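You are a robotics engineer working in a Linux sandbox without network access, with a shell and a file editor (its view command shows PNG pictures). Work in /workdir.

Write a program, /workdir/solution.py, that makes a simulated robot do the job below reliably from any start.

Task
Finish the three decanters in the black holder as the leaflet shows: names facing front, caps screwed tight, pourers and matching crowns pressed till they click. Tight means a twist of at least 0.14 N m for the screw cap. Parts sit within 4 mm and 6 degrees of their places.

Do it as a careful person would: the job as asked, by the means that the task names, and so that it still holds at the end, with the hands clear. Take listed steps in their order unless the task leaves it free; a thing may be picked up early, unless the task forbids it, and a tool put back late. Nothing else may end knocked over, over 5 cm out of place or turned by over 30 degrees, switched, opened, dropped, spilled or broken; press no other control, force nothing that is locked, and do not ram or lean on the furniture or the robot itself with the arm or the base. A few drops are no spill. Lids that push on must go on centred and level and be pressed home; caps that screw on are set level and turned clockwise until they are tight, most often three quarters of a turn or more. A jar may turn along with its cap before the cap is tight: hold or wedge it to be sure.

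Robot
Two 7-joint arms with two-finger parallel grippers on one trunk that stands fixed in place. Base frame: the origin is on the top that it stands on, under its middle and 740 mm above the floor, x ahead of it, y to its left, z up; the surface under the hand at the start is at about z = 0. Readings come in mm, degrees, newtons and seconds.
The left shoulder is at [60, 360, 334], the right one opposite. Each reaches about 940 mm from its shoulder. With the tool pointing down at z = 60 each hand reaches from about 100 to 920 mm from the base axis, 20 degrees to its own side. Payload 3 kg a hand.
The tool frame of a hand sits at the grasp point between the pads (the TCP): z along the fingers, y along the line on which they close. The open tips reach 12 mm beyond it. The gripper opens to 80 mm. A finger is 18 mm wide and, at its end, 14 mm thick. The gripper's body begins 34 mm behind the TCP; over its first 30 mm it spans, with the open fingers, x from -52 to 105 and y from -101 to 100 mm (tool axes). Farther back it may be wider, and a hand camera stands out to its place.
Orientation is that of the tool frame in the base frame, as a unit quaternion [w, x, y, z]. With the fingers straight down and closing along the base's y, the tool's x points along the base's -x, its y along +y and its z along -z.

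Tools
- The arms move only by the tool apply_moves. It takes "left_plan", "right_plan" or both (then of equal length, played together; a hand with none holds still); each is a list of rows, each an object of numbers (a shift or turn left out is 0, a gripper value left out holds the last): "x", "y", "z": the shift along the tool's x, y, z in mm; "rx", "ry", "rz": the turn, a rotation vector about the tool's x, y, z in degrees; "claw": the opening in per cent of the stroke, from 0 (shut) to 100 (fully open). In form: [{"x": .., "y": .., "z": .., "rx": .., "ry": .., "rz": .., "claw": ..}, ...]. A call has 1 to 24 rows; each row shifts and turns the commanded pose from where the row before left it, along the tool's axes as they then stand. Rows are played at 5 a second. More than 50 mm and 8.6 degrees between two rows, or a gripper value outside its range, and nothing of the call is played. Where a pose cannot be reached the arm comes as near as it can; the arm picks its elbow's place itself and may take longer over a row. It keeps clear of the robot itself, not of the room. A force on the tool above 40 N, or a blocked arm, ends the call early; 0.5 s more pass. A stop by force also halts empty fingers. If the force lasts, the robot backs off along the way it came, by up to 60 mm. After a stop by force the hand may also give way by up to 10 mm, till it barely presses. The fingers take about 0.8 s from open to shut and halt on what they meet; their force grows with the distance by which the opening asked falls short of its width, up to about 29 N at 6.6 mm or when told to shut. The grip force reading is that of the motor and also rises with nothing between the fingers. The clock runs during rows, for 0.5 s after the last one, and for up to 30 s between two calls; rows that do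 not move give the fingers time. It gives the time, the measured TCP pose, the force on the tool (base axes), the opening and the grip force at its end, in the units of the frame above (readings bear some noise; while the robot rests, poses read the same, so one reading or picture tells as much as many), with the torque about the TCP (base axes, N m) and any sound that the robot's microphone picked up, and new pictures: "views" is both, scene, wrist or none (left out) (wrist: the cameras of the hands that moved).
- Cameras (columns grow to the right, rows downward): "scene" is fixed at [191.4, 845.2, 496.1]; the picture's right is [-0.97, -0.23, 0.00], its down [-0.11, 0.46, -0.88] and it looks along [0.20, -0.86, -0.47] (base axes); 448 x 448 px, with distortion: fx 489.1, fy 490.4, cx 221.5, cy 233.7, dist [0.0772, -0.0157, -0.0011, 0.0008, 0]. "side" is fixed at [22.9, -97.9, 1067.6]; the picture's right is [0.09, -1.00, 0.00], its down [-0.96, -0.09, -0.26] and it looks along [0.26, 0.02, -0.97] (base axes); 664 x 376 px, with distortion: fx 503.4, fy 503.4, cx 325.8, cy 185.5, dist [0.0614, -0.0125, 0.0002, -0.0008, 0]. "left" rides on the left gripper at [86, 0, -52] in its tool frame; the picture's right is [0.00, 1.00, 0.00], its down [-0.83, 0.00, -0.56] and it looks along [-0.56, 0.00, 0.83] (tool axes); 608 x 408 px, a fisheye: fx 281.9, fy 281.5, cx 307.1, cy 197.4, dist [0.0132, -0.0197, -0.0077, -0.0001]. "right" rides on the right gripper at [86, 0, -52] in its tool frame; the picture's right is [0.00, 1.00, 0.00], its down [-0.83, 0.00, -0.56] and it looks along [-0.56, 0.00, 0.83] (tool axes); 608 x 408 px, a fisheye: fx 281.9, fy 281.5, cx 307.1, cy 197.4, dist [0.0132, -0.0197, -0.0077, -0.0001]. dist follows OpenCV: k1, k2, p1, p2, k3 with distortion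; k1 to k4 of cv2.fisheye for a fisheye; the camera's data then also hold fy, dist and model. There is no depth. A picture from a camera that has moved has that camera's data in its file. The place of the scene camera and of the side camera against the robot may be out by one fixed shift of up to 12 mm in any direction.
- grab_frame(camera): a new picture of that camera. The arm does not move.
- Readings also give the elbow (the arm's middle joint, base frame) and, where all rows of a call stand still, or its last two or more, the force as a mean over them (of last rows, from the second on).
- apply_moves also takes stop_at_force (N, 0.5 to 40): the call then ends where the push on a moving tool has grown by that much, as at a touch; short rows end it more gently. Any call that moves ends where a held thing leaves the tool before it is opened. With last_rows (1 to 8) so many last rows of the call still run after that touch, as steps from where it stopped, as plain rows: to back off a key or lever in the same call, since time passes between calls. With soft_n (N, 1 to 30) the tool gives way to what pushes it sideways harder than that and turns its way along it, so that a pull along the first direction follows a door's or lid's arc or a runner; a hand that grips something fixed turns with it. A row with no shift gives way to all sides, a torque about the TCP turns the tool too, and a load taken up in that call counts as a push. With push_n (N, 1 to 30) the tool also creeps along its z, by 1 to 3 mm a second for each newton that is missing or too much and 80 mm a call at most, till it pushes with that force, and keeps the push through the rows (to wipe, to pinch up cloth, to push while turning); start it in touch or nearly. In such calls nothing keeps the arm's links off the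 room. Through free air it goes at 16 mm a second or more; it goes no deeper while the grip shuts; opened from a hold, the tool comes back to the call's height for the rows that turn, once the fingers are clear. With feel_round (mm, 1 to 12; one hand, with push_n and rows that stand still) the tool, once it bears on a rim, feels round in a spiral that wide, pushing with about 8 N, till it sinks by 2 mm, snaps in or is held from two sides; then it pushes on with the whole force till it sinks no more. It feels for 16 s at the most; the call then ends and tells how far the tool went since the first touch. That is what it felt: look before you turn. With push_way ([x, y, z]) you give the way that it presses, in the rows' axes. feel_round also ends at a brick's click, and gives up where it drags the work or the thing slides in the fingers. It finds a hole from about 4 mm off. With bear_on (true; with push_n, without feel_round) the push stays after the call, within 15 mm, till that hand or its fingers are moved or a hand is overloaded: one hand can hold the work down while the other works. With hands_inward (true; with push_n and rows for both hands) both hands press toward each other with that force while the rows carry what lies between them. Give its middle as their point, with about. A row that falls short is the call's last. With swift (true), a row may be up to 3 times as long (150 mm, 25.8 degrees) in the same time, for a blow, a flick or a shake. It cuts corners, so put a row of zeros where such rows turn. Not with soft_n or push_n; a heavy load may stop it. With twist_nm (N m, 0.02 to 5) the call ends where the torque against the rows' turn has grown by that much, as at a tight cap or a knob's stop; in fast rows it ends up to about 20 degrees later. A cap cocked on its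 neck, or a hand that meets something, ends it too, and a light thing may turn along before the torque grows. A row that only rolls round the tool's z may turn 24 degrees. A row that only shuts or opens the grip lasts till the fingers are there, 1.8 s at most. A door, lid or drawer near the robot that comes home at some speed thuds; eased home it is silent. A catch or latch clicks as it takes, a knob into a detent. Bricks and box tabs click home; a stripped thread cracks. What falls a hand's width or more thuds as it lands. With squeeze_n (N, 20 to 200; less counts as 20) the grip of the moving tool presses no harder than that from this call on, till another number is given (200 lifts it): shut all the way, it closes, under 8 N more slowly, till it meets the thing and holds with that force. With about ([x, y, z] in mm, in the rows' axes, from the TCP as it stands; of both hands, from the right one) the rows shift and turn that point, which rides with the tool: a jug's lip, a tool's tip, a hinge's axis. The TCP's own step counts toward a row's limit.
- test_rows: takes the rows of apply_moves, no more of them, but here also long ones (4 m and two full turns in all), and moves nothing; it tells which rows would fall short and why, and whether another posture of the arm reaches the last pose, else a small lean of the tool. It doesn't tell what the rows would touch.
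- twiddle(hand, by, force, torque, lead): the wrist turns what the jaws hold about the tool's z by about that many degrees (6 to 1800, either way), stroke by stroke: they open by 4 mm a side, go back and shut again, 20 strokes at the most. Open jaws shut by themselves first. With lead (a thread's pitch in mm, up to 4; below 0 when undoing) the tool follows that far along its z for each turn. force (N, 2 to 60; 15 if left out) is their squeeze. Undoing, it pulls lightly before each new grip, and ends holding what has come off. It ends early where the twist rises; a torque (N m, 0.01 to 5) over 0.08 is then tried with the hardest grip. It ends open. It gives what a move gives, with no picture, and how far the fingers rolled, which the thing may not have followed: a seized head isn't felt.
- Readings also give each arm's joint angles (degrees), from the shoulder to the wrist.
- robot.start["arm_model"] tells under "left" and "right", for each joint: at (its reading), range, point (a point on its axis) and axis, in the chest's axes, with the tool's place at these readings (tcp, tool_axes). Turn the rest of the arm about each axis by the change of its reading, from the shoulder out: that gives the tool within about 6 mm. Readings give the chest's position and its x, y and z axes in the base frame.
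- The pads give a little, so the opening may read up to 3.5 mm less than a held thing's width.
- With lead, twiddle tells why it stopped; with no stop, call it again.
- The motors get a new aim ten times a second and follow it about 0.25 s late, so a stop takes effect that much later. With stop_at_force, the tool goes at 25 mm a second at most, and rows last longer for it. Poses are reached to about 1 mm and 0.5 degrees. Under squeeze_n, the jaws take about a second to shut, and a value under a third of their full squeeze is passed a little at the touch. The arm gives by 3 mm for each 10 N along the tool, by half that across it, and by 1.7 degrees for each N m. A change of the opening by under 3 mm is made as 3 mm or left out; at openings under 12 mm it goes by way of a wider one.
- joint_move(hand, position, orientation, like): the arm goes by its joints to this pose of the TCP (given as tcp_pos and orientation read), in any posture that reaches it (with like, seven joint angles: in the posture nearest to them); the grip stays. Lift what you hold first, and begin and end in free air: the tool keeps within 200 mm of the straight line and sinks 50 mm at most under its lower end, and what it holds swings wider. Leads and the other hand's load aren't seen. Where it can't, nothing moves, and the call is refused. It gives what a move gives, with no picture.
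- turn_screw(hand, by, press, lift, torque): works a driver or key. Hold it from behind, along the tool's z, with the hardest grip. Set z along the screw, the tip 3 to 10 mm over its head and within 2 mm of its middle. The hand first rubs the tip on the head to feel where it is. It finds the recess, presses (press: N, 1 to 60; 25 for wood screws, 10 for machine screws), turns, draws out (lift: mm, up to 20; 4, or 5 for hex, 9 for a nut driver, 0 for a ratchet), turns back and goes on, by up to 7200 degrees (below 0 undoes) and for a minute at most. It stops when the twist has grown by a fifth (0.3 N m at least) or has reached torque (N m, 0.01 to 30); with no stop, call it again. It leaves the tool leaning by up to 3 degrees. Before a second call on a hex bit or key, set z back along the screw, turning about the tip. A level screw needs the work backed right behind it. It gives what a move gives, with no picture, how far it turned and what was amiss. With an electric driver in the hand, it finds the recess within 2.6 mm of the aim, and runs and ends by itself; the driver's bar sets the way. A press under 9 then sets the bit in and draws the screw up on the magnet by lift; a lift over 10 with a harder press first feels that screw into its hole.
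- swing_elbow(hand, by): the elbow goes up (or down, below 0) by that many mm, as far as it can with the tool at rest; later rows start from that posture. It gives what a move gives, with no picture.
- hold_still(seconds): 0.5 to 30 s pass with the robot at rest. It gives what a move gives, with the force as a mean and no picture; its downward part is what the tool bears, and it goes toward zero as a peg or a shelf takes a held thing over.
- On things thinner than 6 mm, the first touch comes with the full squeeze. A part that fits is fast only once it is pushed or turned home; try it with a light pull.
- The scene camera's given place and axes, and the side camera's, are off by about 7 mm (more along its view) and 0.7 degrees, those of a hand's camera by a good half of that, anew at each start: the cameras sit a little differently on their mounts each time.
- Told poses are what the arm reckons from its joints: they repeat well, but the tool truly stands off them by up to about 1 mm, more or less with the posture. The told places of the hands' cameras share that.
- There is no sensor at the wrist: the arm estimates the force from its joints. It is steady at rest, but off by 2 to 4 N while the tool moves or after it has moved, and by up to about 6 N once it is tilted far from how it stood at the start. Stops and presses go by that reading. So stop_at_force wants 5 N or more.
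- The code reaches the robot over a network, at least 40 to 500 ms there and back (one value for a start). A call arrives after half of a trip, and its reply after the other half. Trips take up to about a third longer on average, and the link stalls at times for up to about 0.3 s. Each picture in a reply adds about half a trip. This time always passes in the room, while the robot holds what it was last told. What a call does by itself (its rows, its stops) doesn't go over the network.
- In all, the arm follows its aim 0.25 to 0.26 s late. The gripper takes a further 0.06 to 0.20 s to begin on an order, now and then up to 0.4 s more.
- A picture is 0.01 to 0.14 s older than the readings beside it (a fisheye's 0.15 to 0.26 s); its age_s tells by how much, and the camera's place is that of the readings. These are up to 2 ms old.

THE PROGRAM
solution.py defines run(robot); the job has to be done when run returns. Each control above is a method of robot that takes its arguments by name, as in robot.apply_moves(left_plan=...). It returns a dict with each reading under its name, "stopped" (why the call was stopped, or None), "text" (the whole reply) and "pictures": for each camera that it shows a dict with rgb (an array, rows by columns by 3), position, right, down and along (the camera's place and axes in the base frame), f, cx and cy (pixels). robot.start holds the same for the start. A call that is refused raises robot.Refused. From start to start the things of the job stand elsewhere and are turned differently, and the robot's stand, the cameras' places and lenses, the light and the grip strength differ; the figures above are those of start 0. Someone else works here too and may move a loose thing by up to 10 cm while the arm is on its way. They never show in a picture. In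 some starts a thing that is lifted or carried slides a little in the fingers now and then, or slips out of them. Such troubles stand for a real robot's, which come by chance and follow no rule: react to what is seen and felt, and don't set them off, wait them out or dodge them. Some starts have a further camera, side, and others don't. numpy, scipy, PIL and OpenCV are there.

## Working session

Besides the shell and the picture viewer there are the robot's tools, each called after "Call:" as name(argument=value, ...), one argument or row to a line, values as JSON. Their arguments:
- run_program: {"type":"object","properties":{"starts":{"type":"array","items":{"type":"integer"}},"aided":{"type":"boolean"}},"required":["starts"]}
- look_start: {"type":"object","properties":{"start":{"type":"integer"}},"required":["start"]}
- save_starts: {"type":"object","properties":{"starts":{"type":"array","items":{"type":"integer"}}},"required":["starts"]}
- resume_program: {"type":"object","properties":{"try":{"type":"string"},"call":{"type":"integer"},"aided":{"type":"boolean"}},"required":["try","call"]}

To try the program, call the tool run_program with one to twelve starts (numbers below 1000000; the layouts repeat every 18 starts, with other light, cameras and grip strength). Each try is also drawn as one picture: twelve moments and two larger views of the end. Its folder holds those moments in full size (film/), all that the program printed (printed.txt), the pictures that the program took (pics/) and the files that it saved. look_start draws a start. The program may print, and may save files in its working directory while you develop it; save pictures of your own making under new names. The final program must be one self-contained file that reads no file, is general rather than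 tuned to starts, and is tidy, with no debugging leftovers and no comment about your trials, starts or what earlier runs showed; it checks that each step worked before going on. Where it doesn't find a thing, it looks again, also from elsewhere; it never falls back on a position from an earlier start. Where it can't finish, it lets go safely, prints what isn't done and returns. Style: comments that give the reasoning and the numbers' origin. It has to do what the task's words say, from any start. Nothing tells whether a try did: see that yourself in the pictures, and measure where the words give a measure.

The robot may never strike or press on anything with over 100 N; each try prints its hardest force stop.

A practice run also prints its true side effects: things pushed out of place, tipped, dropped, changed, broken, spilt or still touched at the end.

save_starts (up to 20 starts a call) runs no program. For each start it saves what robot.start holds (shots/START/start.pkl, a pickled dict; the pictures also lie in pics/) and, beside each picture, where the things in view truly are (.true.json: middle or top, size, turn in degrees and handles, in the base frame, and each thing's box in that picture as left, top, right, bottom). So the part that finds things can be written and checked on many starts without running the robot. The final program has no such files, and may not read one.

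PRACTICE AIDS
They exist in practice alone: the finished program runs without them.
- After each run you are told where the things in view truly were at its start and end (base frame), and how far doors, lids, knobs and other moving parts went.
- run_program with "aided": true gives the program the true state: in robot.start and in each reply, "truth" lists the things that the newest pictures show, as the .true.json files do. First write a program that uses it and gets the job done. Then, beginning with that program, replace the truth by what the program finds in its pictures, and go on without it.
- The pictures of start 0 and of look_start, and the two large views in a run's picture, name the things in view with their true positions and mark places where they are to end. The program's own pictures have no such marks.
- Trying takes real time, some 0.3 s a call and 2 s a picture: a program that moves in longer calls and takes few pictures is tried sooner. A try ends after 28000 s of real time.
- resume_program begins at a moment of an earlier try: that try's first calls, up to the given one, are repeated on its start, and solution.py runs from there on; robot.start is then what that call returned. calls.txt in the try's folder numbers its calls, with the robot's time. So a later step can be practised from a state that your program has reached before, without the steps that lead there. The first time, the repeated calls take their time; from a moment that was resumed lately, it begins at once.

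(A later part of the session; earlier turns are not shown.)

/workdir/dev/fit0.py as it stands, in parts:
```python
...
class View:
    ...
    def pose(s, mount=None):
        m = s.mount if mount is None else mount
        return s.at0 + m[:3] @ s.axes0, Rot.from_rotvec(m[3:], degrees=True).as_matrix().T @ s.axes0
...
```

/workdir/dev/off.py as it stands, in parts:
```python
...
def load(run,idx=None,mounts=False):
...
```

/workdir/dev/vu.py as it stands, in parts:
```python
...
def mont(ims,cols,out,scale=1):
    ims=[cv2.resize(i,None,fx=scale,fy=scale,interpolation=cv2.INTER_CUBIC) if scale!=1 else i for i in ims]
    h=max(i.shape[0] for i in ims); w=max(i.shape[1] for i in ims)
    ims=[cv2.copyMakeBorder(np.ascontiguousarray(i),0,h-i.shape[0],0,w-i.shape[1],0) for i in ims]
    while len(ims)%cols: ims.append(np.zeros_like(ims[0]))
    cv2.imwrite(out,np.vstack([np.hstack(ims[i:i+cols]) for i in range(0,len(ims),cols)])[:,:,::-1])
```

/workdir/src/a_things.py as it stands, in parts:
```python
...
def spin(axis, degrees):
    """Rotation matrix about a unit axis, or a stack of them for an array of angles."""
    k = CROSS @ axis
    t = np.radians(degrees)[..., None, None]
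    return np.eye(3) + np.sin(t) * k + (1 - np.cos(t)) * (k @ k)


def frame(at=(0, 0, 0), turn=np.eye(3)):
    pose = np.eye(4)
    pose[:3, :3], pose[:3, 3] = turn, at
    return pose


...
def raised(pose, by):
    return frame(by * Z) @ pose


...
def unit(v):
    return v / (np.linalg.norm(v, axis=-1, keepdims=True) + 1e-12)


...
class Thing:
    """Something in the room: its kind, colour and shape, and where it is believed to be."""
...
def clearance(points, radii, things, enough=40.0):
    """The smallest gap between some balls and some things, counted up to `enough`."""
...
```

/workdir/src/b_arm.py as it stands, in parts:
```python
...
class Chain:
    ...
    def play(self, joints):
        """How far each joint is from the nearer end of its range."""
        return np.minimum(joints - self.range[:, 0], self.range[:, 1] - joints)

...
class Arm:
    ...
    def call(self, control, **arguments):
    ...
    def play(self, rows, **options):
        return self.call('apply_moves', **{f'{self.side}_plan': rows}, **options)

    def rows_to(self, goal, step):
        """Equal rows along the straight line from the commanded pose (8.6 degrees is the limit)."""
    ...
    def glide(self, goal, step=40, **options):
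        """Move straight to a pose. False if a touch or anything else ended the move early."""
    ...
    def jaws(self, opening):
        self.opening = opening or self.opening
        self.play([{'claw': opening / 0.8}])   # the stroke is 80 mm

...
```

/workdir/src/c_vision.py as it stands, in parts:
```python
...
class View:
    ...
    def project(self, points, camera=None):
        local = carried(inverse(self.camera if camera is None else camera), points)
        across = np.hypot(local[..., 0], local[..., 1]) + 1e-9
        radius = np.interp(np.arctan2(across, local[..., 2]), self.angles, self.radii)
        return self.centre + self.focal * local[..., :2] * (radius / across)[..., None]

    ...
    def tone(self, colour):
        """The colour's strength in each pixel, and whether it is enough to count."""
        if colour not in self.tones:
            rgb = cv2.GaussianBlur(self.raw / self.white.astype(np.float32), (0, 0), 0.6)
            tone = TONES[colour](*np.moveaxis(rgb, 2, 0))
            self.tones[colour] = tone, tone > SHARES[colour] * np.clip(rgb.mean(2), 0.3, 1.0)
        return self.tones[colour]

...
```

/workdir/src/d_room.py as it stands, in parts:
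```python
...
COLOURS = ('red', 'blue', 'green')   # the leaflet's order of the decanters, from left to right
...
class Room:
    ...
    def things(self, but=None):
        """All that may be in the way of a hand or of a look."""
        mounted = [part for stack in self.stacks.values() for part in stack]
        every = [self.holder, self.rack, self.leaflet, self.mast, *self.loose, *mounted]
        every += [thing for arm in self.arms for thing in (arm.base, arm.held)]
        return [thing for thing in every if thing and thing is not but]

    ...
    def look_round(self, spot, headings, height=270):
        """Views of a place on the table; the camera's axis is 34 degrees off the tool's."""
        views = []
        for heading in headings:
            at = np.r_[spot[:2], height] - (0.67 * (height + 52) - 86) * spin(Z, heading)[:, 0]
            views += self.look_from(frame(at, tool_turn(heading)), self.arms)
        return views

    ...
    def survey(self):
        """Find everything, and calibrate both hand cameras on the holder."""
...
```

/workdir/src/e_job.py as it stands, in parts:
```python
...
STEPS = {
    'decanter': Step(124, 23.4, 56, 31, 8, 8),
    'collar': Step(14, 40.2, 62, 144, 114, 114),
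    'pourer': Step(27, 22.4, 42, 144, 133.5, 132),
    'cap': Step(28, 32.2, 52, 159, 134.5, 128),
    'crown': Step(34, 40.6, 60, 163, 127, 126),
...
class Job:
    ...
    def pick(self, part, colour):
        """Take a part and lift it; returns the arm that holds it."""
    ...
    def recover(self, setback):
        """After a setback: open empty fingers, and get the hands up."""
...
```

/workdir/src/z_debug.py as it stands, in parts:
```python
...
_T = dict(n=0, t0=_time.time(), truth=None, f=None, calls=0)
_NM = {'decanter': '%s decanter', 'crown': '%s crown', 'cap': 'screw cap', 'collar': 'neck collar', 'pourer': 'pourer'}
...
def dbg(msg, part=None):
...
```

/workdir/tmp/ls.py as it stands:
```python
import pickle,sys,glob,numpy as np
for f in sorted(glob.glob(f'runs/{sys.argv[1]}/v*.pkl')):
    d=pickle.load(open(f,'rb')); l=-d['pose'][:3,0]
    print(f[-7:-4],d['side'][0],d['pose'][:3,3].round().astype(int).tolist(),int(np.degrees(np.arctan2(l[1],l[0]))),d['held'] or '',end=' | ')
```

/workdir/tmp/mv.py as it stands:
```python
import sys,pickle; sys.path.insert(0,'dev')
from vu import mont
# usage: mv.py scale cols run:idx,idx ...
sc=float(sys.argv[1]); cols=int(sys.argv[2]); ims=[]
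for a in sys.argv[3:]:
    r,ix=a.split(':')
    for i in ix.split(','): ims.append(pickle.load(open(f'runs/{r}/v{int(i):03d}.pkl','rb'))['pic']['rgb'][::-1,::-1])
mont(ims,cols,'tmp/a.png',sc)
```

View /workdir/tmp/b.png

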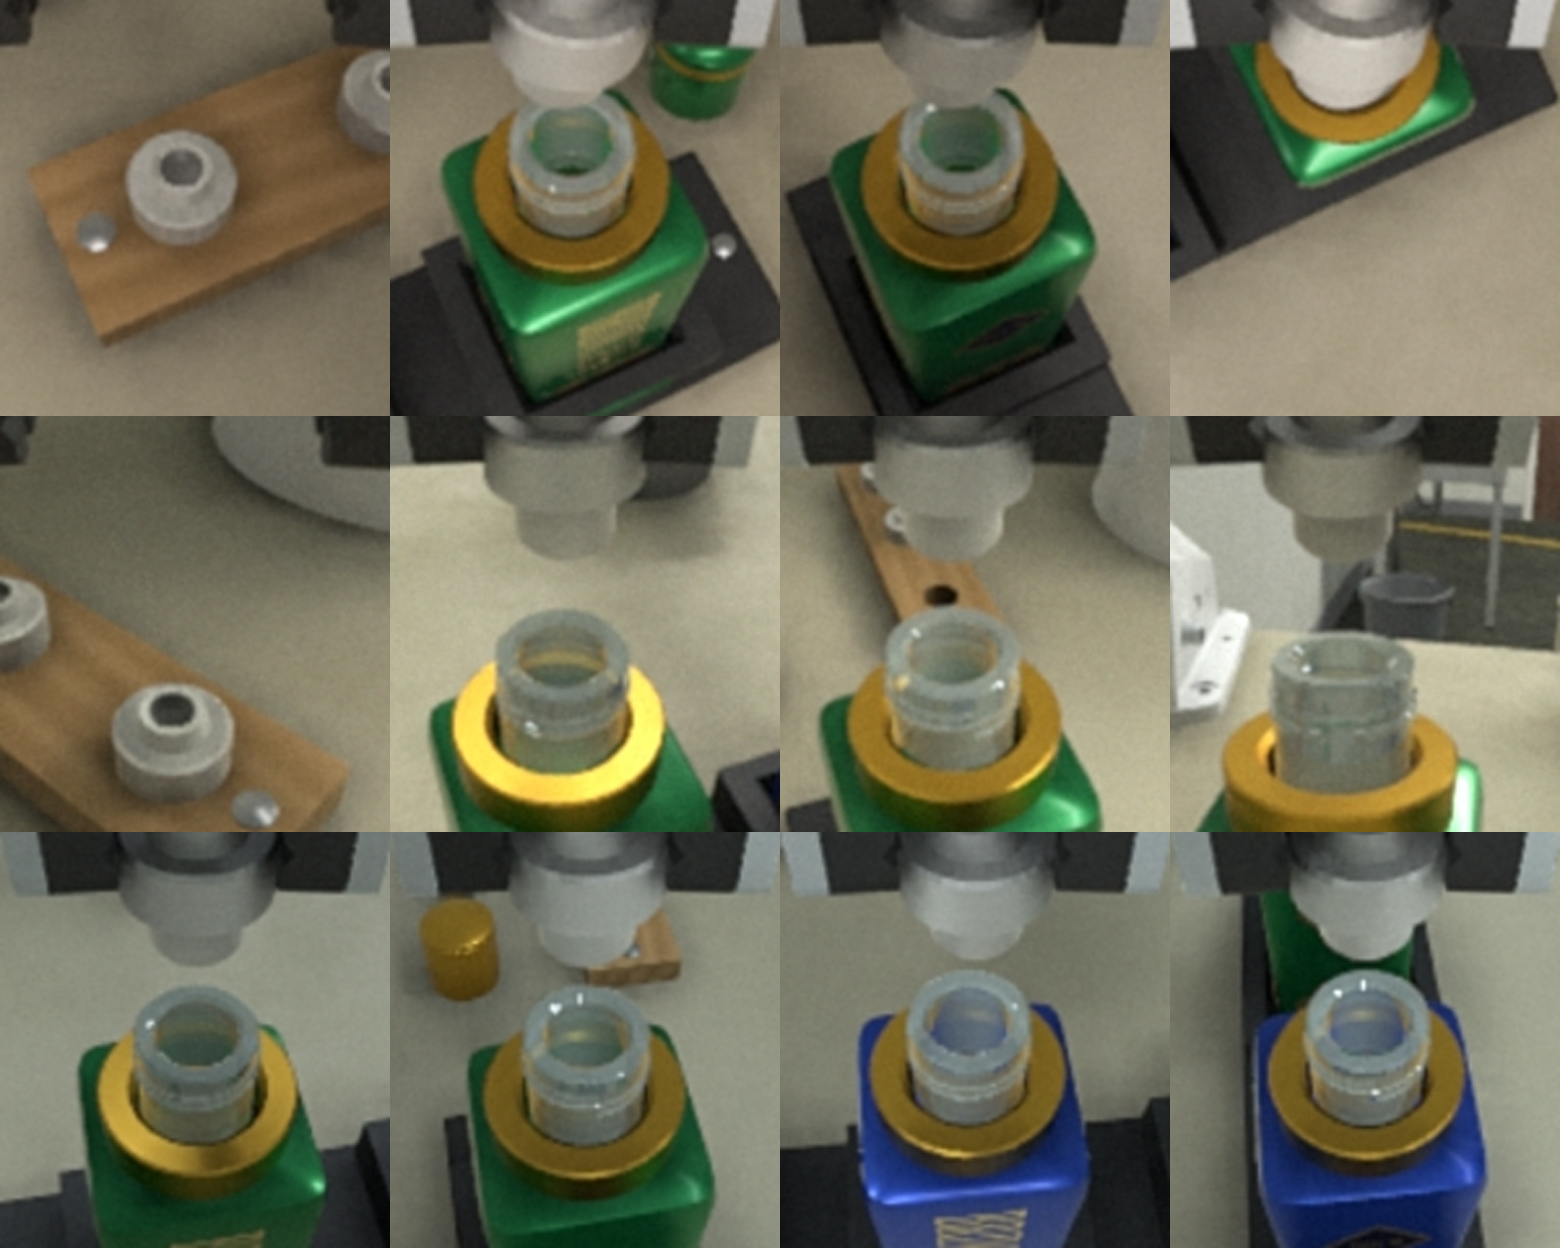

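View /workdir/tmp/a.png

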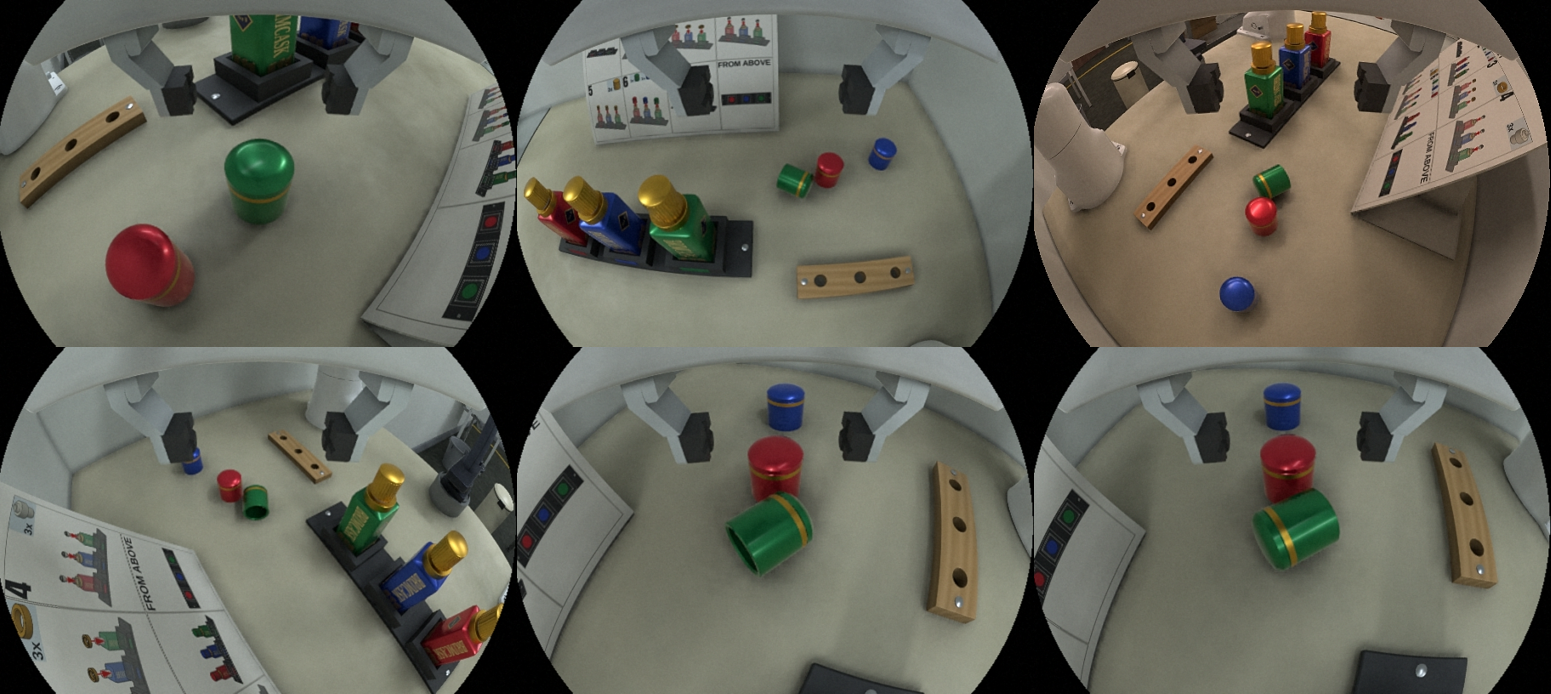

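```bash
cd /workdir; cat build.py dev/truth.py; python3 - <<'E'
import pickle
d=pickle.load(open('runs/017_start1/v072.pkl','rb'))
T=d['truth']; print(type(T)); 
for t in (T['things'] if isinstance(T,dict) else T):
    if 'crown' in t['name']: print(t)
E
grep -A12 'pick green decanter' runs/017_start1/log.txt | cut -c1-200
```

```text
import glob,sys
final='final' in sys.argv
out=''
for f in sorted(glob.glob('/workdir/src/*.py')):
    if final and 'z_debug' in f: continue
    out+=''.join(l for l in open(f) if not (final and l.rstrip().endswith('#DBG')))
compile(out,'solution.py','exec')
open('/workdir/solution.py','w').write(out.rstrip('\n')+'\n'); print(len(out.splitlines()),'lines')
import json,glob,numpy as np
def truth(s):
    out=[]
    for f in sorted(glob.glob(f'/workdir/shots/{s%18}/pics/*.true.json')):
        d=json.load(open(f)); d=d if isinstance(d,list) else d.get('things',d)
        for t in d:
            if not any(o['name']==t['name'] and np.linalg.norm(np.subtract(o['centre'],t['centre']))<5 for o in out): out.append(t)
    return out
<class 'list'>
{'name': 'red crown', 'centre': [415.0, -243.0, 24.0], 'size': [42.0, 42.0, 47.0], 'yaw': -78.0, 'tilt': 0, 'foot_top_z': [0.0, 47.0]}
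{'name': 'blue crown', 'centre': [451.0, -349.0, 24.0], 'size': [42.0, 42.0, 47.0], 'yaw': -93.0, 'tilt': 0, 'foot_top_z': [0.0, 47.0]}
{'name': 'green crown', 'centre': [398.0, -189.0, 21.0], 'size': [42.0, 42.0, 47.0], 'yaw': 135.0, 'tilt': 90, 'foot_top_z': [-3.0, 45.0]}
pick green decanter right yaw 240 lean -5 (0.46, 40, 50, [65, 48, 0, 78, 0, 49, -175]) | at [377.7, 323.7, 68.0] yaw 167.4 true [378.0, 324.0, 68.0] yaw -103.0 tilt 0
   . #51 90 l joint   at [491.6, 160.9, 504.9] j [27, -27, -2, 127, -1, 60, -94] F [2.0, 0.2, -0.6] T [-0.14, 0.21, -0.11] w 80.0  
   . #52 93 l joint   at [439.8, 360.0, 783.9] j [0, -37, 0, 100, 0, 77, 0] F [2.5, -0.7, -1.3] T [0.1, 0.25, -0.05] w 80.0  
   . #53 96 r joint   at [605.0, -15.4, 560.7] j [25, 3, 8, 88, -1, 66, -87] F [-0.4, -1.8, -0.3] T [0.21, -0.16, -0.16] w 80.0  {'LIKE': [32.0, 3.0, -0.0, 88.0, 0.0, 66.0, -88.0]}
   . #54 99 r joint   at [377.1, 324.1, 189.4] j [63, 43, 3, 77, -3, 55, -174] F [2.6, -0.8, -0.9] T [0.17, 0.3, -0.03] w 80.0  
   . #55 100 r apply 1x{claw:70.0}  at [377.3, 324.0, 189.5] j [63, 43, 3, 77, -3, 55, -173] F [2.7, -0.9, -1.1] T [0.18, 0.3, -0.01] w 56.1  
   . view 15 real 112 s
refit by [0.1 0.8] like 0.8480392156862745 | at [377.9, 324.4, 68.0] yaw 167.4 true [378.0, 324.0, 68.0] yaw -103.0 tilt 0
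   . #58 104 r apply 2x{x:-1.2,y:-0.1,z:17.5} {'stop_at_force': 9} at [377.7, 324.5, 154.6] j [63, 46, 3, 78, -4, 52, -173] F [1.0, 0.1, 0.3] T [0.06, -0.01, -0.11] w 56.1  
   . #59 106 r apply 1x{x:-1.5,y:0.2,z:17.8} {'stop_at_force': 9} at [378.6, 324.5, 137.1] j [63, 47, 3, 78, -4, 50, -173] F [1.1, -1.3, -0.4] T [0.16, -0.02, 0.0] w 56.1  
   . #60 107 r apply 1x{x:-1.4,y:-0.4,z:12.2} {'stop_at_force': 9} at [377.2, 323.7, 124.2] j [63, 48, 3, 78, -4, 49, -173] F [0.4, -1.0, 0.0] T [0.1, -0.07, -0.08] w 56.1  
came down: off [-0.69 -0.74 -0.54]
   . #61 109 r apply 1x{claw:0.0}  at [377.4, 323.6, 124.0] j [63, 48, 3, 78, -4, 49, -173] F [0.7, -1.3, 0.1] T [0.09, -0.07, -0.08] w 23.3  
```

```bash
cd /workdir; sed -i "s/if final and 'z_debug' in f: continue/if final and '\/z' in f: continue/" build.py
cat > src/zz_test.py <<'E'


def run(robot):
    job = Job(robot); room = job.room
    room.survey()
    rng = np.random.default_rng(int(abs(room.loose[5].pose[0, 3]) * 10))
    parts = sorted(room.loose, key=lambda p: ['pourer', 'cap', 'crown', 'decanter', 'collar'].index(p.kind))
    skip = {'collar': 1, 'crown': 1}
    for part in parts:
        if skip.get(part.kind):
            skip[part.kind] -= 1; continue
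        if part not in room.loose: continue
        try:
            arm = job.pick(part, part.colour if part.colour in COLOURS else 'blue')
            h = rng.uniform(0, 15) if part.kind == 'decanter' else rng.uniform(0, 110)
            arm.glide(raised(arm.aim, h))
            known = [t['centre'] for t in _T['truth']]
            v = rng.uniform(5, 30); a = rng.uniform(0, 6.28)
            d = np.array([np.cos(a), np.sin(a), 0])
            if part.kind == 'pourer': d = unit(np.array([1, rng.uniform(-.6, .6), 0])); arm.glide(frame(d * 40) @ arm.aim)
            best = max((spin(Z, k) @ d for k in range(0, 360, 45)), key=lambda d: clearance((part.middle + 3 * v * d)[None], 0, room.things(part) + room.walls, 90))
            rows = arm.rows_to(frame(best * v * 3) @ arm.aim, v + 0.01)
            for r in rows: r['claw'] = (STEPS[part.kind].width + 6) / 0.8
            at = part.middle; arm.held = None
            arm.play(rows); arm.aim = arm.pose
            arm.call('hold_still', seconds=3)
            arm.jaws(60)
            arm.glide(raised(arm.aim, 30))
            dbg(f'DROP {part} from {at.round()} v {(best * v * 5).round()}')
            n0 = _T['n']
            views = room.look_round(at, (0, 120, 240))
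            nm = _NM[part.kind].replace('%s', part.colour)
            seen = [t for v in range(n0 + 1, _T['n'] + 1) for t in pickle.load(open(f'v{v:03d}.pkl', 'rb'))['truth'] if t['name'] == nm]
            others = [p.middle for p in room.things() if p.kind == part.kind]
            seen = [t for t in seen if all(np.linalg.norm(o[:2] - t['centre'][:2]) > 12 for o in others)]
            if not seen:
                dbg('   LOST'); continue
            t = seen[0]
            dbg(f'   LANDED {t} views {n0 + 1}..')
            ghost = Thing(part.kind, part.colour, frame(t['centre']) @ frame(-Thing(part.kind).heart))
            room.loose.append(ghost)
            if t['tilt'] > 10:
                room.look_round(np.array(t['centre']), (45, 135, 225, 315), 150)
        except Setback as e:
            dbg(f'SETBACK {e}'); job.recover(e); room.last_seen = []
            for arm in room.arms:
                if arm.held: arm.held = None; arm.jaws(70)
E
python3 build.py
```

```text
1420 lines
```

Call:
run_program(
  starts=[8,10],
  aided=true,
)

```text
start 8: the program ran to its end; ended at 750 s after 433 calls; force stops 0; side effects: none; picture: runs/018_start8/film.png
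truly, at the start (base frame, mm): red decanter middle [367.0, 371.0, 68.0], turned -81.0 degrees; neck collar middle [178.0, -94.0, 6.0], turned 156.0 degrees; blue decanter middle [166.0, 237.0, 68.0], turned -19.0 degrees; neck collar middle [513.0, -316.0, 6.0], turned -177.0 degrees; green decanter middle [401.0, 191.0, 68.0], turned -138.0 degrees; neck collar middle [168.0, 94.0, 6.0], turned -123.0 degrees; pourer middle [245.0, -315.0, 15.0], turned -90.0 degrees; screw cap middle [356.0, -282.0, 18.0], turned -117.0 degrees; red crown middle [420.0, -341.0, 24.0], turned 75.0 degrees; pourer middle [245.0, -370.0, 15.0], turned -90.0 degrees; screw cap middle [308.0, -377.0, 18.0], turned -98.0 degrees; blue crown middle [489.0, -429.0, 24.0], turned -121.0 degrees; pourer middle [245.0, -425.0, 15.0], turned -90.0 degrees; screw cap middle [352.0, -443.0, 18.0], turned 168.0 degrees; green crown middle [396.0, -168.0, 24.0], turned -125.0 degrees; decanter leaflet middle [628.0, -26.0, 133.0], turned -89.0 degrees
truly, at the end (base frame, mm): red decanter middle [362.0, 389.0, 68.0], turned -81.0 degrees; neck collar middle [180.0, -96.0, 6.0], turned 154.0 degrees; blue decanter middle [156.0, 229.0, 68.0], turned -20.0 degrees; neck collar middle [517.0, -319.0, 6.0], turned -176.0 degrees; green decanter middle [401.0, 191.0, 68.0], turned -138.0 degrees; neck collar middle [168.0, 94.0, 6.0], turned -123.0 degrees; pourer middle [386.0, -312.0, 11.0], turned 172.0 degrees; screw cap middle [356.0, -283.0, 18.0], turned -116.0 degrees; red crown middle [422.0, -342.0, 24.0], turned 74.0 degrees; pourer middle [137.0, -456.0, 12.0], turned -58.0 degrees; screw cap middle [319.0, -378.0, 17.0], turned -112.0 degrees; blue crown middle [489.0, -429.0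, 24.0], turned -121.0 degrees; pourer middle [364.0, -570.0, 12.0], turned 85.0 degrees; screw cap middle [313.0, -454.0, 17.0], turned -19.0 degrees; green crown middle [463.0, -26.0, 21.0], turned 155.0 degrees; decanter leaflet middle [628.0, -26.0, 133.0], turned -89.0 degrees

start 10: the program ran to its end; ended at 704 s after 442 calls; force stops 0; side effects: none; picture: runs/018_start10/film.png
truly, at the start (base frame, mm): red decanter middle [530.0, 292.0, 68.0], turned 1.0 degrees; neck collar middle [175.0, -243.0, 6.0], turned 62.0 degrees; blue decanter middle [135.0, 228.0, 68.0], turned -47.0 degrees; neck collar middle [400.0, 124.0, 6.0], turned -89.0 degrees; green decanter middle [342.0, 274.0, 68.0], turned -69.0 degrees; neck collar middle [178.0, -6.0, 6.0], turned -85.0 degrees; pourer middle [245.0, -315.0, 15.0], turned -90.0 degrees; screw cap middle [316.0, -279.0, 18.0], turned -91.0 degrees; red crown middle [499.0, -358.0, 24.0], turned -95.0 degrees; pourer middle [245.0, -370.0, 15.0], turned -90.0 degrees; screw cap middle [338.0, -363.0, 18.0], turned -154.0 degrees; blue crown middle [421.0, -340.0, 24.0], turned -88.0 degrees; pourer middle [245.0, -425.0, 15.0], turned -90.0 degrees; screw cap middle [426.0, -449.0, 18.0], turned -95.0 degrees; green crown middle [429.0, -201.0, 24.0], turned -116.0 degrees; decanter leaflet middle [576.0, -29.0, 133.0], turned -88.0 degrees
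truly, at the end (base frame, mm): red decanter middle [539.0, 290.0, 68.0], turned 2.0 degrees; neck collar middle [181.0, -250.0, 6.0], turned 62.0 degrees; blue decanter middle [68.0, 160.0, 26.0], turned -47.0 degrees; neck collar middle [397.0, 132.0, 6.0], turned -89.0 degrees; green decanter middle [330.0, 275.0, 68.0], turned -70.0 degrees; neck collar middle [178.0, -6.0, 6.0], turned -85.0 degrees; pourer middle [295.0, -385.0, 11.0], turned -76.0 degrees; screw cap middle [315.0, -278.0, 18.0], turned -91.0 degrees; red crown middle [499.0, -358.0, 24.0], turned -95.0 degrees; pourer middle [299.0, -425.0, 14.0], turned 151.0 degrees; screw cap middle [357.0, -194.0, 21.0], turned -132.0 degrees; blue crown middle [418.0, -402.0, 24.0], turned 149.0 degrees; pourer middle [303.0, -457.0, 12.0], turned -137.0 degrees; screw cap middle [587.0, -484.0, 17.0], turned 167.0 degrees; green crown middle [430.0, -193.0, 24.0], turned -139.0 degrees; decanter leaflet middle [576.0, -29.0, 133.0], turned -88.0 degrees
```

```bash
cd /workdir; for s in 8 10; do echo == $s; grep -E '^DROP|LANDED|LOST|SETB' runs/018_start$s/log.txt | sed "s/'size': [^]]*\], //; s/, 'foot_top_z[^}]*}//; s/{'name': //" | cut -c1-170; done
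```

```text
== 8
DROP pourer from [ 285. -418.   66.] v [ 13. -81.   0.]
   LANDED 'pourer', 'centre': [363.0, -484.0, 11.0], 'yaw': 23.0, 'tilt': 68 views 16..
DROP pourer from [ 281. -387.  152.] v [127. -62.   0.]
   LANDED 'pourer', 'centre': [137.0, -456.0, 12.0], 'yaw': -58.0, 'tilt': 90 views 21..
DROP pourer from [ 280. -335.  105.] v [-36. 138.   0.]
   LANDED 'pourer', 'centre': [386.0, -312.0, 11.0], 'yaw': 172.0, 'tilt': 68 views 24..
DROP cap from [ 356. -282.  157.] v [-23. -37.   0.]
   LANDED 'screw cap', 'centre': [356.0, -283.0, 18.0], 'yaw': -116.0, 'tilt': 0 views 30..
DROP cap from [ 308. -377.  153.] v [-104.   53.    0.]
   LANDED 'screw cap', 'centre': [319.0, -378.0, 17.0], 'yaw': -112.0, 'tilt': 90 views 33..
DROP cap from [ 353. -445.  139.] v [-61.  81.   0.]
   LANDED 'screw cap', 'centre': [313.0, -454.0, 17.0], 'yaw': -19.0, 'tilt': 90 views 37..
DROP green crown from [ 397. -169.  137.] v [-36. -16.   0.]
   LANDED 'green crown', 'centre': [463.0, -26.0, 21.0], 'yaw': 155.0, 'tilt': 90 views 40..
SETBACK something has been moved near the blue crown
DROP red decanter from [370. 371. 122.] v [-48. 138.   0.]
   LANDED 'red decanter', 'centre': [362.0, 389.0, 68.0], 'yaw': -81.0, 'tilt': 0 views 49..
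SETBACK something has been moved near the green decanter
DROP blue decanter from [166. 238. 129.] v [-84. -68.   0.]
   LANDED 'blue decanter', 'centre': [156.0, 229.0, 68.0], 'yaw': -20.0, 'tilt': 0 views 53..
DROP collar from [ 515. -314.   90.] v [ 71. -81.   0.]
   LANDED 'neck collar', 'centre': [517.0, -319.0, 6.0], 'yaw': -176.0, 'tilt': 0 views 55..
DROP collar from [178. -94. 161.] v [57. 35.  0.]
   LANDED 'neck collar', 'centre': [180.0, -96.0, 6.0], 'yaw': 154.0, 'tilt': 0 views 59..
== 10
DROP pourer from [ 283. -426.   87.] v [   1. -141.    0.]
   LANDED 'pourer', 'centre': [303.0, -457.0, 12.0], 'yaw': -137.0, 'tilt': 90 views 16..
DROP pourer from [ 284. -371.   99.] v [-42. -41.   0.]
   LANDED 'pourer', 'centre': [299.0, -425.0, 14.0], 'yaw': 151.0, 'tilt': 139 views 19..
DROP pourer from [ 283. -309.   77.] v [-94.  67.   0.]
   LANDED 'pourer', 'centre': [295.0, -385.0, 11.0], 'yaw': -76.0, 'tilt': 68 views 23..
DROP cap from [ 338. -363.  164.] v [  4. 147.   0.]
   LANDED 'screw cap', 'centre': [357.0, -194.0, 21.0], 'yaw': -132.0, 'tilt': 166 views 27..
DROP cap from [ 315. -279.  170.] v [-84.  51.   0.]
   LANDED 'screw cap', 'centre': [315.0, -278.0, 18.0], 'yaw': -91.0, 'tilt': 0 views 34..
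DROP cap from [ 428. -449.   80.] v [  18. -136.    0.]
   LANDED 'screw cap', 'centre': [430.0, -434.0, 17.0], 'yaw': -4.0, 'tilt': 90 views 37..
DROP blue crown from [ 422. -339.  121.] v [-71.  96.   0.]
   LANDED 'blue crown', 'centre': [418.0, -402.0, 24.0], 'yaw': 149.0, 'tilt': 180 views 43..
SETBACK something has been moved near the green crown
DROP red decanter from [529. 291. 122.] v [ 96. -30.   0.]
   LANDED 'red decanter', 'centre': [539.0, 290.0, 68.0], 'yaw': 2.0, 'tilt': 0 views 52..
DROP blue decanter from [136. 229. 118.] v [  9. -28.   0.]
   LANDED 'blue decanter', 'centre': [68.0, 160.0, 26.0], 'yaw': -47.0, 'tilt': 90 views 55..
DROP green decanter from [341. 276. 117.] v [-130.   16.    0.]
   LANDED 'green decanter', 'centre': [330.0, 275.0, 68.0], 'yaw': -70.0, 'tilt': 0 views 57..
DROP collar from [ 174. -243.  162.] v [ 54. -11.   0.]
   LANDED 'neck collar', 'centre': [181.0, -250.0, 6.0], 'yaw': 62.0, 'tilt': 0 views 60..
DROP collar from [399. 124.  65.] v [-36.  95.   0.]
   LANDED 'neck collar', 'centre': [397.0, 132.0, 6.0], 'yaw': -89.0, 'tilt': 0 views 62..
```

```bash
cd /workdir; python3 tmp/ls.py 018_start8 | cut -d'|' -f15-; echo; python3 tmp/ls.py 018_start10 | cut -d'|' -f15-; python3 tmp/mv.py 0.85 3 018_start8:16,19,26,27 018_start10:17,24,25,30,31
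```

```text
 015 l [245, -426, 96] 35  | 016 l [350, -306, 270] -120  | 017 r [328, -519, 150] 45  | 018 r [398, -519, 150] 134  | 019 r [398, -449, 150] -135  | 020 l [246, -370, 96] 25  | 021 r [346, -500, 270] 120  | 022 l [347, -274, 270] -119  | 023 l [246, -315, 96] -14  | 024 r [345, -447, 270] 119  | 025 l [346, -222, 270] -120  | 026 r [420, -347, 150] 135  | 027 l [422, -278, 149] -135  | 028 l [352, -278, 150] -45  | 029 l [356, -282, 94] -65  | 030 r [421, -395, 270] 119  | 031 l [421, -170, 270] -119  | 032 l [309, -377, 94] -110  | 033 r [373, -489, 270] 119  | 034 l [374, -264, 271] -119  | 035 l [355, -342, 150] -134  | 036 r [353, -443, 96] -45  | 037 r [418, -333, 270] -120  | 038 r [348, -488, 150] 134  | 039 l [397, -167, 99] 160  | 040 l [267, -169, 270] 0  | 041 r [462, -281, 270] 119  | 042 l [462, -56, 270] -119  | 043 r [428, -61, 150] 44  | 044 l [498, -60, 150] 134  | 045 r [498, 9, 150] -134  | 046 r [428, 9, 150] -45  | 047 r [490, -429, 99] 140  | 048 r [367, 371, 190] 79  | 049 r [434, 260, 270] 120  | 050 l [434, 484, 270] -119  | 051 l [401, 192, 190] -15  | 052 r [166, 237, 191] 135  | 053 r [231, 126, 270] 119  | 054 r [512, -315, 78] 50  | 055 l [385, -313, 271] 0  | 056 r [580, -426, 270] 119  | 057 l [579, -202, 270] -120  | 058 l [179, -94, 80] -10  | 059 l [243, -207, 270] 119  | 060 r [243, 18, 270] -119  | 

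 015 l [246, -426, 97] 40  | 016 l [349, -314, 271] -119  | 017 r [338, -492, 150] 134  | 018 l [246, -370, 96] 25  | 019 r [349, -483, 270] 119  | 020 l [348, -259, 270] -119  | 021 l [334, -390, 150] -134  | 022 l [246, -316, 96] -15  | 023 r [348, -421, 270] 120  | 024 l [349, -196, 270] -119  | 025 l [330, -350, 151] -134  | 026 l [340, -364, 94] 155  | 027 r [403, -476, 270] 119  | 028 l [403, -251, 270] -120  | 029 l [322, -229, 150] 45  | 030 l [392, -229, 150] 135  | 031 l [392, -159, 150] -134  | 032 l [322, -159, 150] -45  | 033 l [316, -279, 92] 20  | 034 r [379, -391, 270] 119  | 035 l [380, -166, 271] -119  | 036 r [427, -450, 93] -70  | 037 r [493, -337, 270] -119  | 038 r [395, -469, 150] 44  | 039 r [465, -469, 150] 134  | 040 r [464, -399, 150] -134  | 041 r [395, -399, 150] -44  | 042 r [422, -340, 100] 4  | 043 l [293, -338, 270] 0  | 044 r [487, -452, 270] 119  | 045 l [487, -227, 269] -119  | 046 r [383, -437, 150] 45  | 047 r [453, -437, 150] 134  | 048 r [453, -367, 150] -134  | 049 l [384, -367, 151] -45  | 050 l [429, -201, 101] 0  | 051 l [529, 292, 190] 55  | 052 r [400, 291, 270] 0  | 053 l [594, 404, 270] -119  | 054 r [135, 227, 192] 109  | 055 r [200, 117, 270] 120  | 056 r [341, 274, 191] 65  | 057 r [406, 164, 270] 119  | 058 l [406, 389, 270] -119  | 059 l [176, -242, 80] -115  | 060 l [238, -130, 270] -119  | 061 l [400, 124, 80] -9  | 062 r [270, 124, 270] 0  | 063 r [464, 12, 270] 119  | 064 r [464, 237, 270] -120  | 
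```

View /workdir/tmp/a.png

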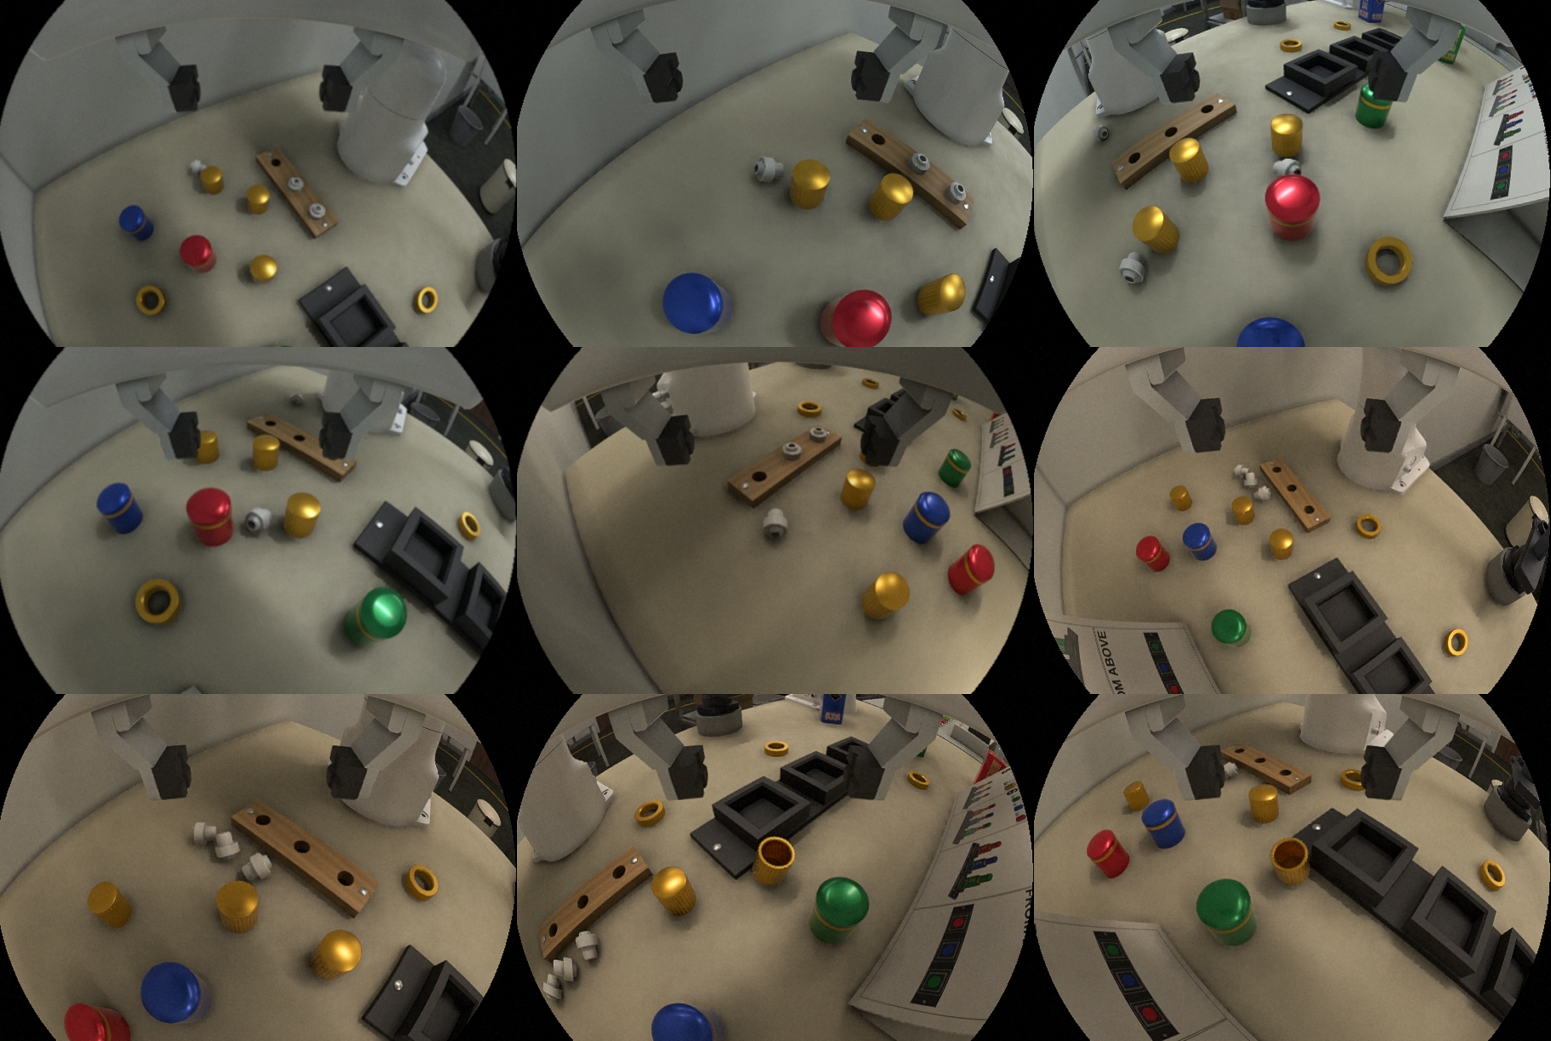

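```bash
cd /workdir; cat > tmp/t1.py <<'E'
import sys; sys.path.insert(0,'dev')
from off import *
ims=[]
for run,ix in (('018_start8',[16,21,22,24,25,26,27,28,30,31,33,34]),('018_start10',[16,17,19,20,21,23,24,25,27,28])):
    arms,V=load(run,ix,True)
    for v in V:
        for t in v.truth:
            if t['name']=='pourer' and t['tilt']>10:
                p=v.project(np.array(t['centre'])).astype(int)
                if not(30<p[0]<578 and 30<p[1]<378) or not v.free[p[1],p[0]]: continue
                sl=np.s_[p[1]-30:p[1]+30,p[0]-30:p[0]+30]
                rgb=cv2.GaussianBlur(v.raw/v.white.astype(np.float32),(0,0),1.0)
                r,g,b=np.moveaxis(rgb,2,0)
                c=(b-(r+g)/2)/rgb.mean(2)
                a=np.clip(128+c[sl]*600,0,255).astype(np.uint8)
                has=v.tone('pale')[1][sl]
                ims.append(np.hstack([v.raw[sl],np.dstack([a]*3),np.dstack([has*255]*3).astype(np.uint8)]))
print(len(ims)); mont(ims[:48],4,'tmp/a.png',2)
E
python3 tmp/t1.py
```

```text
53
```

View /workdir/tmp/a.png

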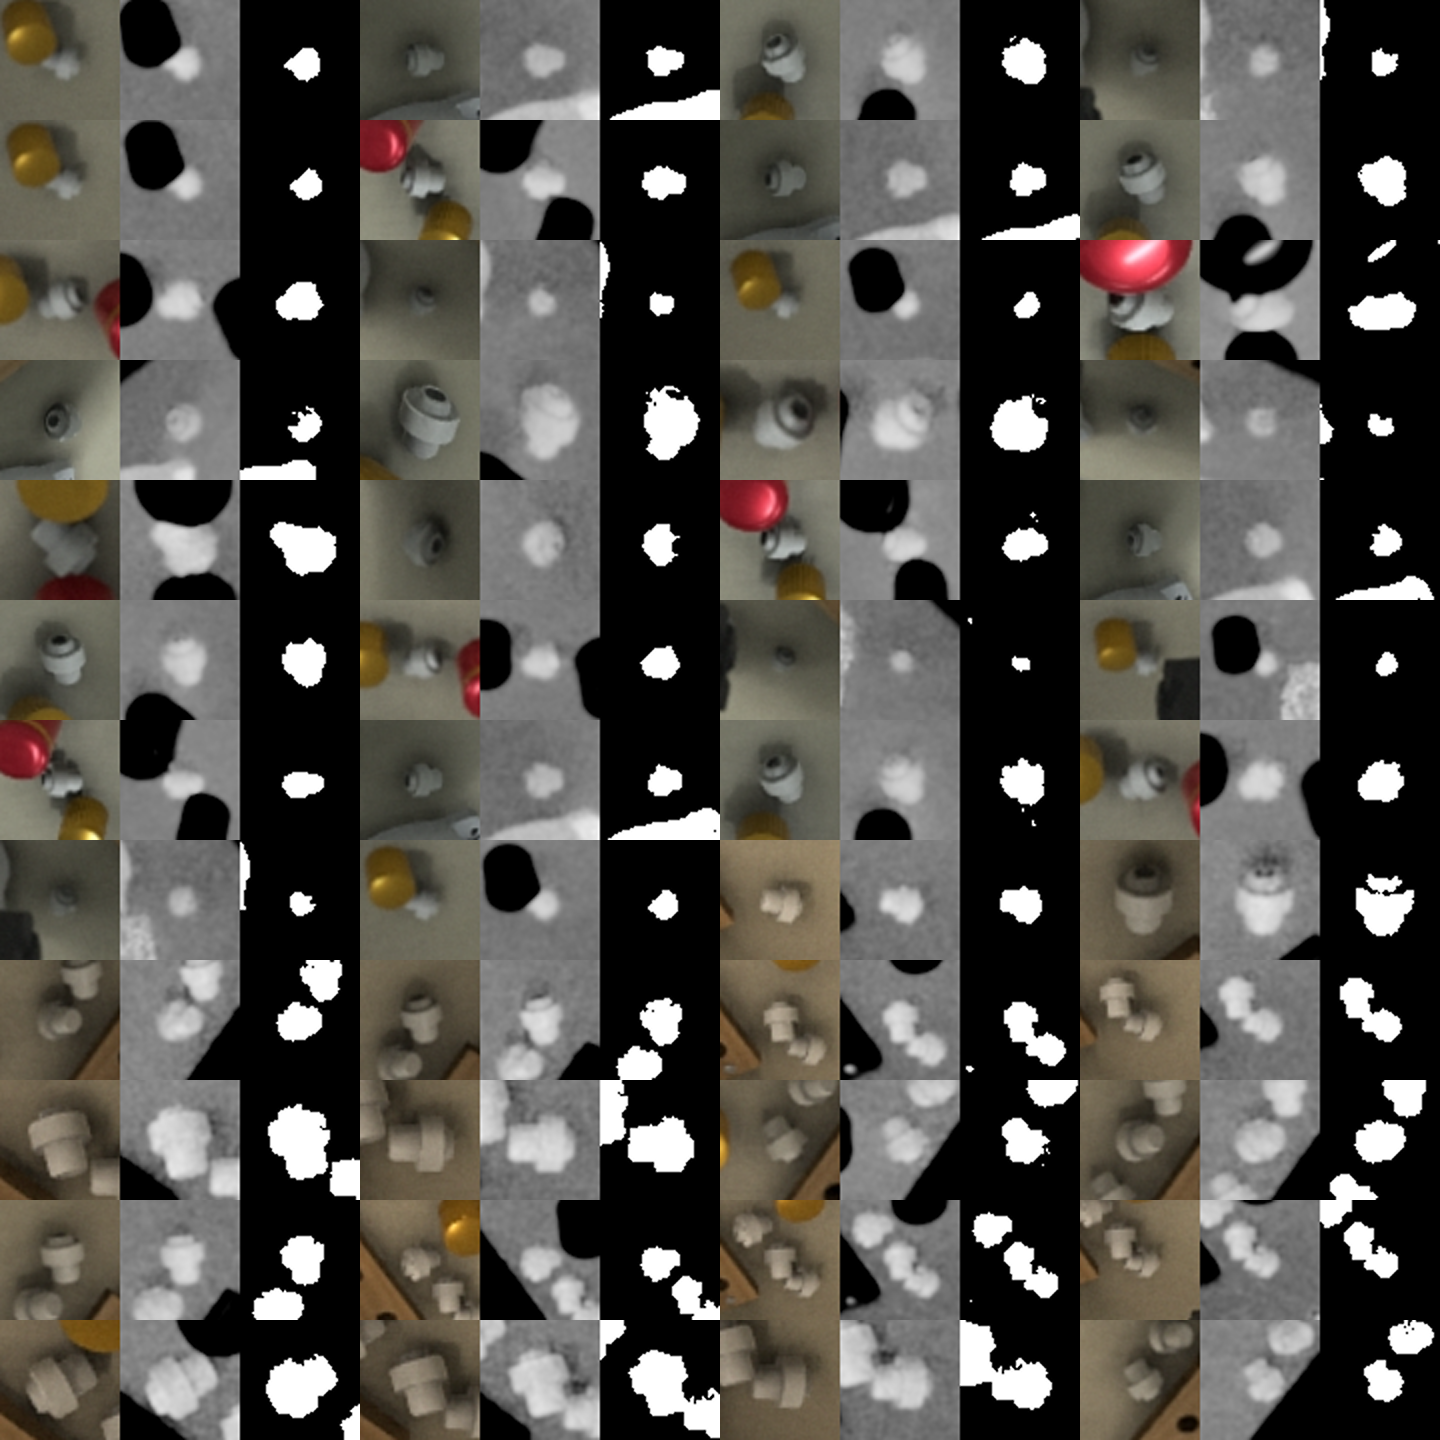

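```bash
cd /workdir; cat > tmp/t2.py <<'E'
import sys; sys.path.insert(0,'dev')
from off import *
ims=[]
for run,ix in (('018_start8',[35,36,38,43,44,45,46,54,56]),('018_start10',[29,30,32,36,38,39,40,41,46,47,48,49,55,56])):
    arms,V=load(run,ix,True)
    for v in V:
        for t in v.truth:
            if t['name']!='pourer' and t['tilt']>10 and 'leaf' not in t['name']:
                c=np.array(t['centre']); p=v.project(c).astype(int); d=np.linalg.norm(c-v.eye)
                R=int(max(t['size'])*0.85*282/d)
                if not(R<p[0]<608-R and R<p[1]<408-R) or not v.free[p[1],p[0]] or (d>270 and R<45): continue
                im=cv2.resize(v.raw[p[1]-R:p[1]+R,p[0]-R:p[0]+R][::-1,::-1],(150,150),interpolation=cv2.INTER_CUBIC)
                cv2.putText(im,f'{run[9:]}:{v.n} {t["tilt"]}',(2,12),0,.4,(255,255,255)); ims.append(im)
print(len(ims)); mont(ims[:40],8,'tmp/a.png',1.2)
E
python3 tmp/t2.py
```

```text
21
```

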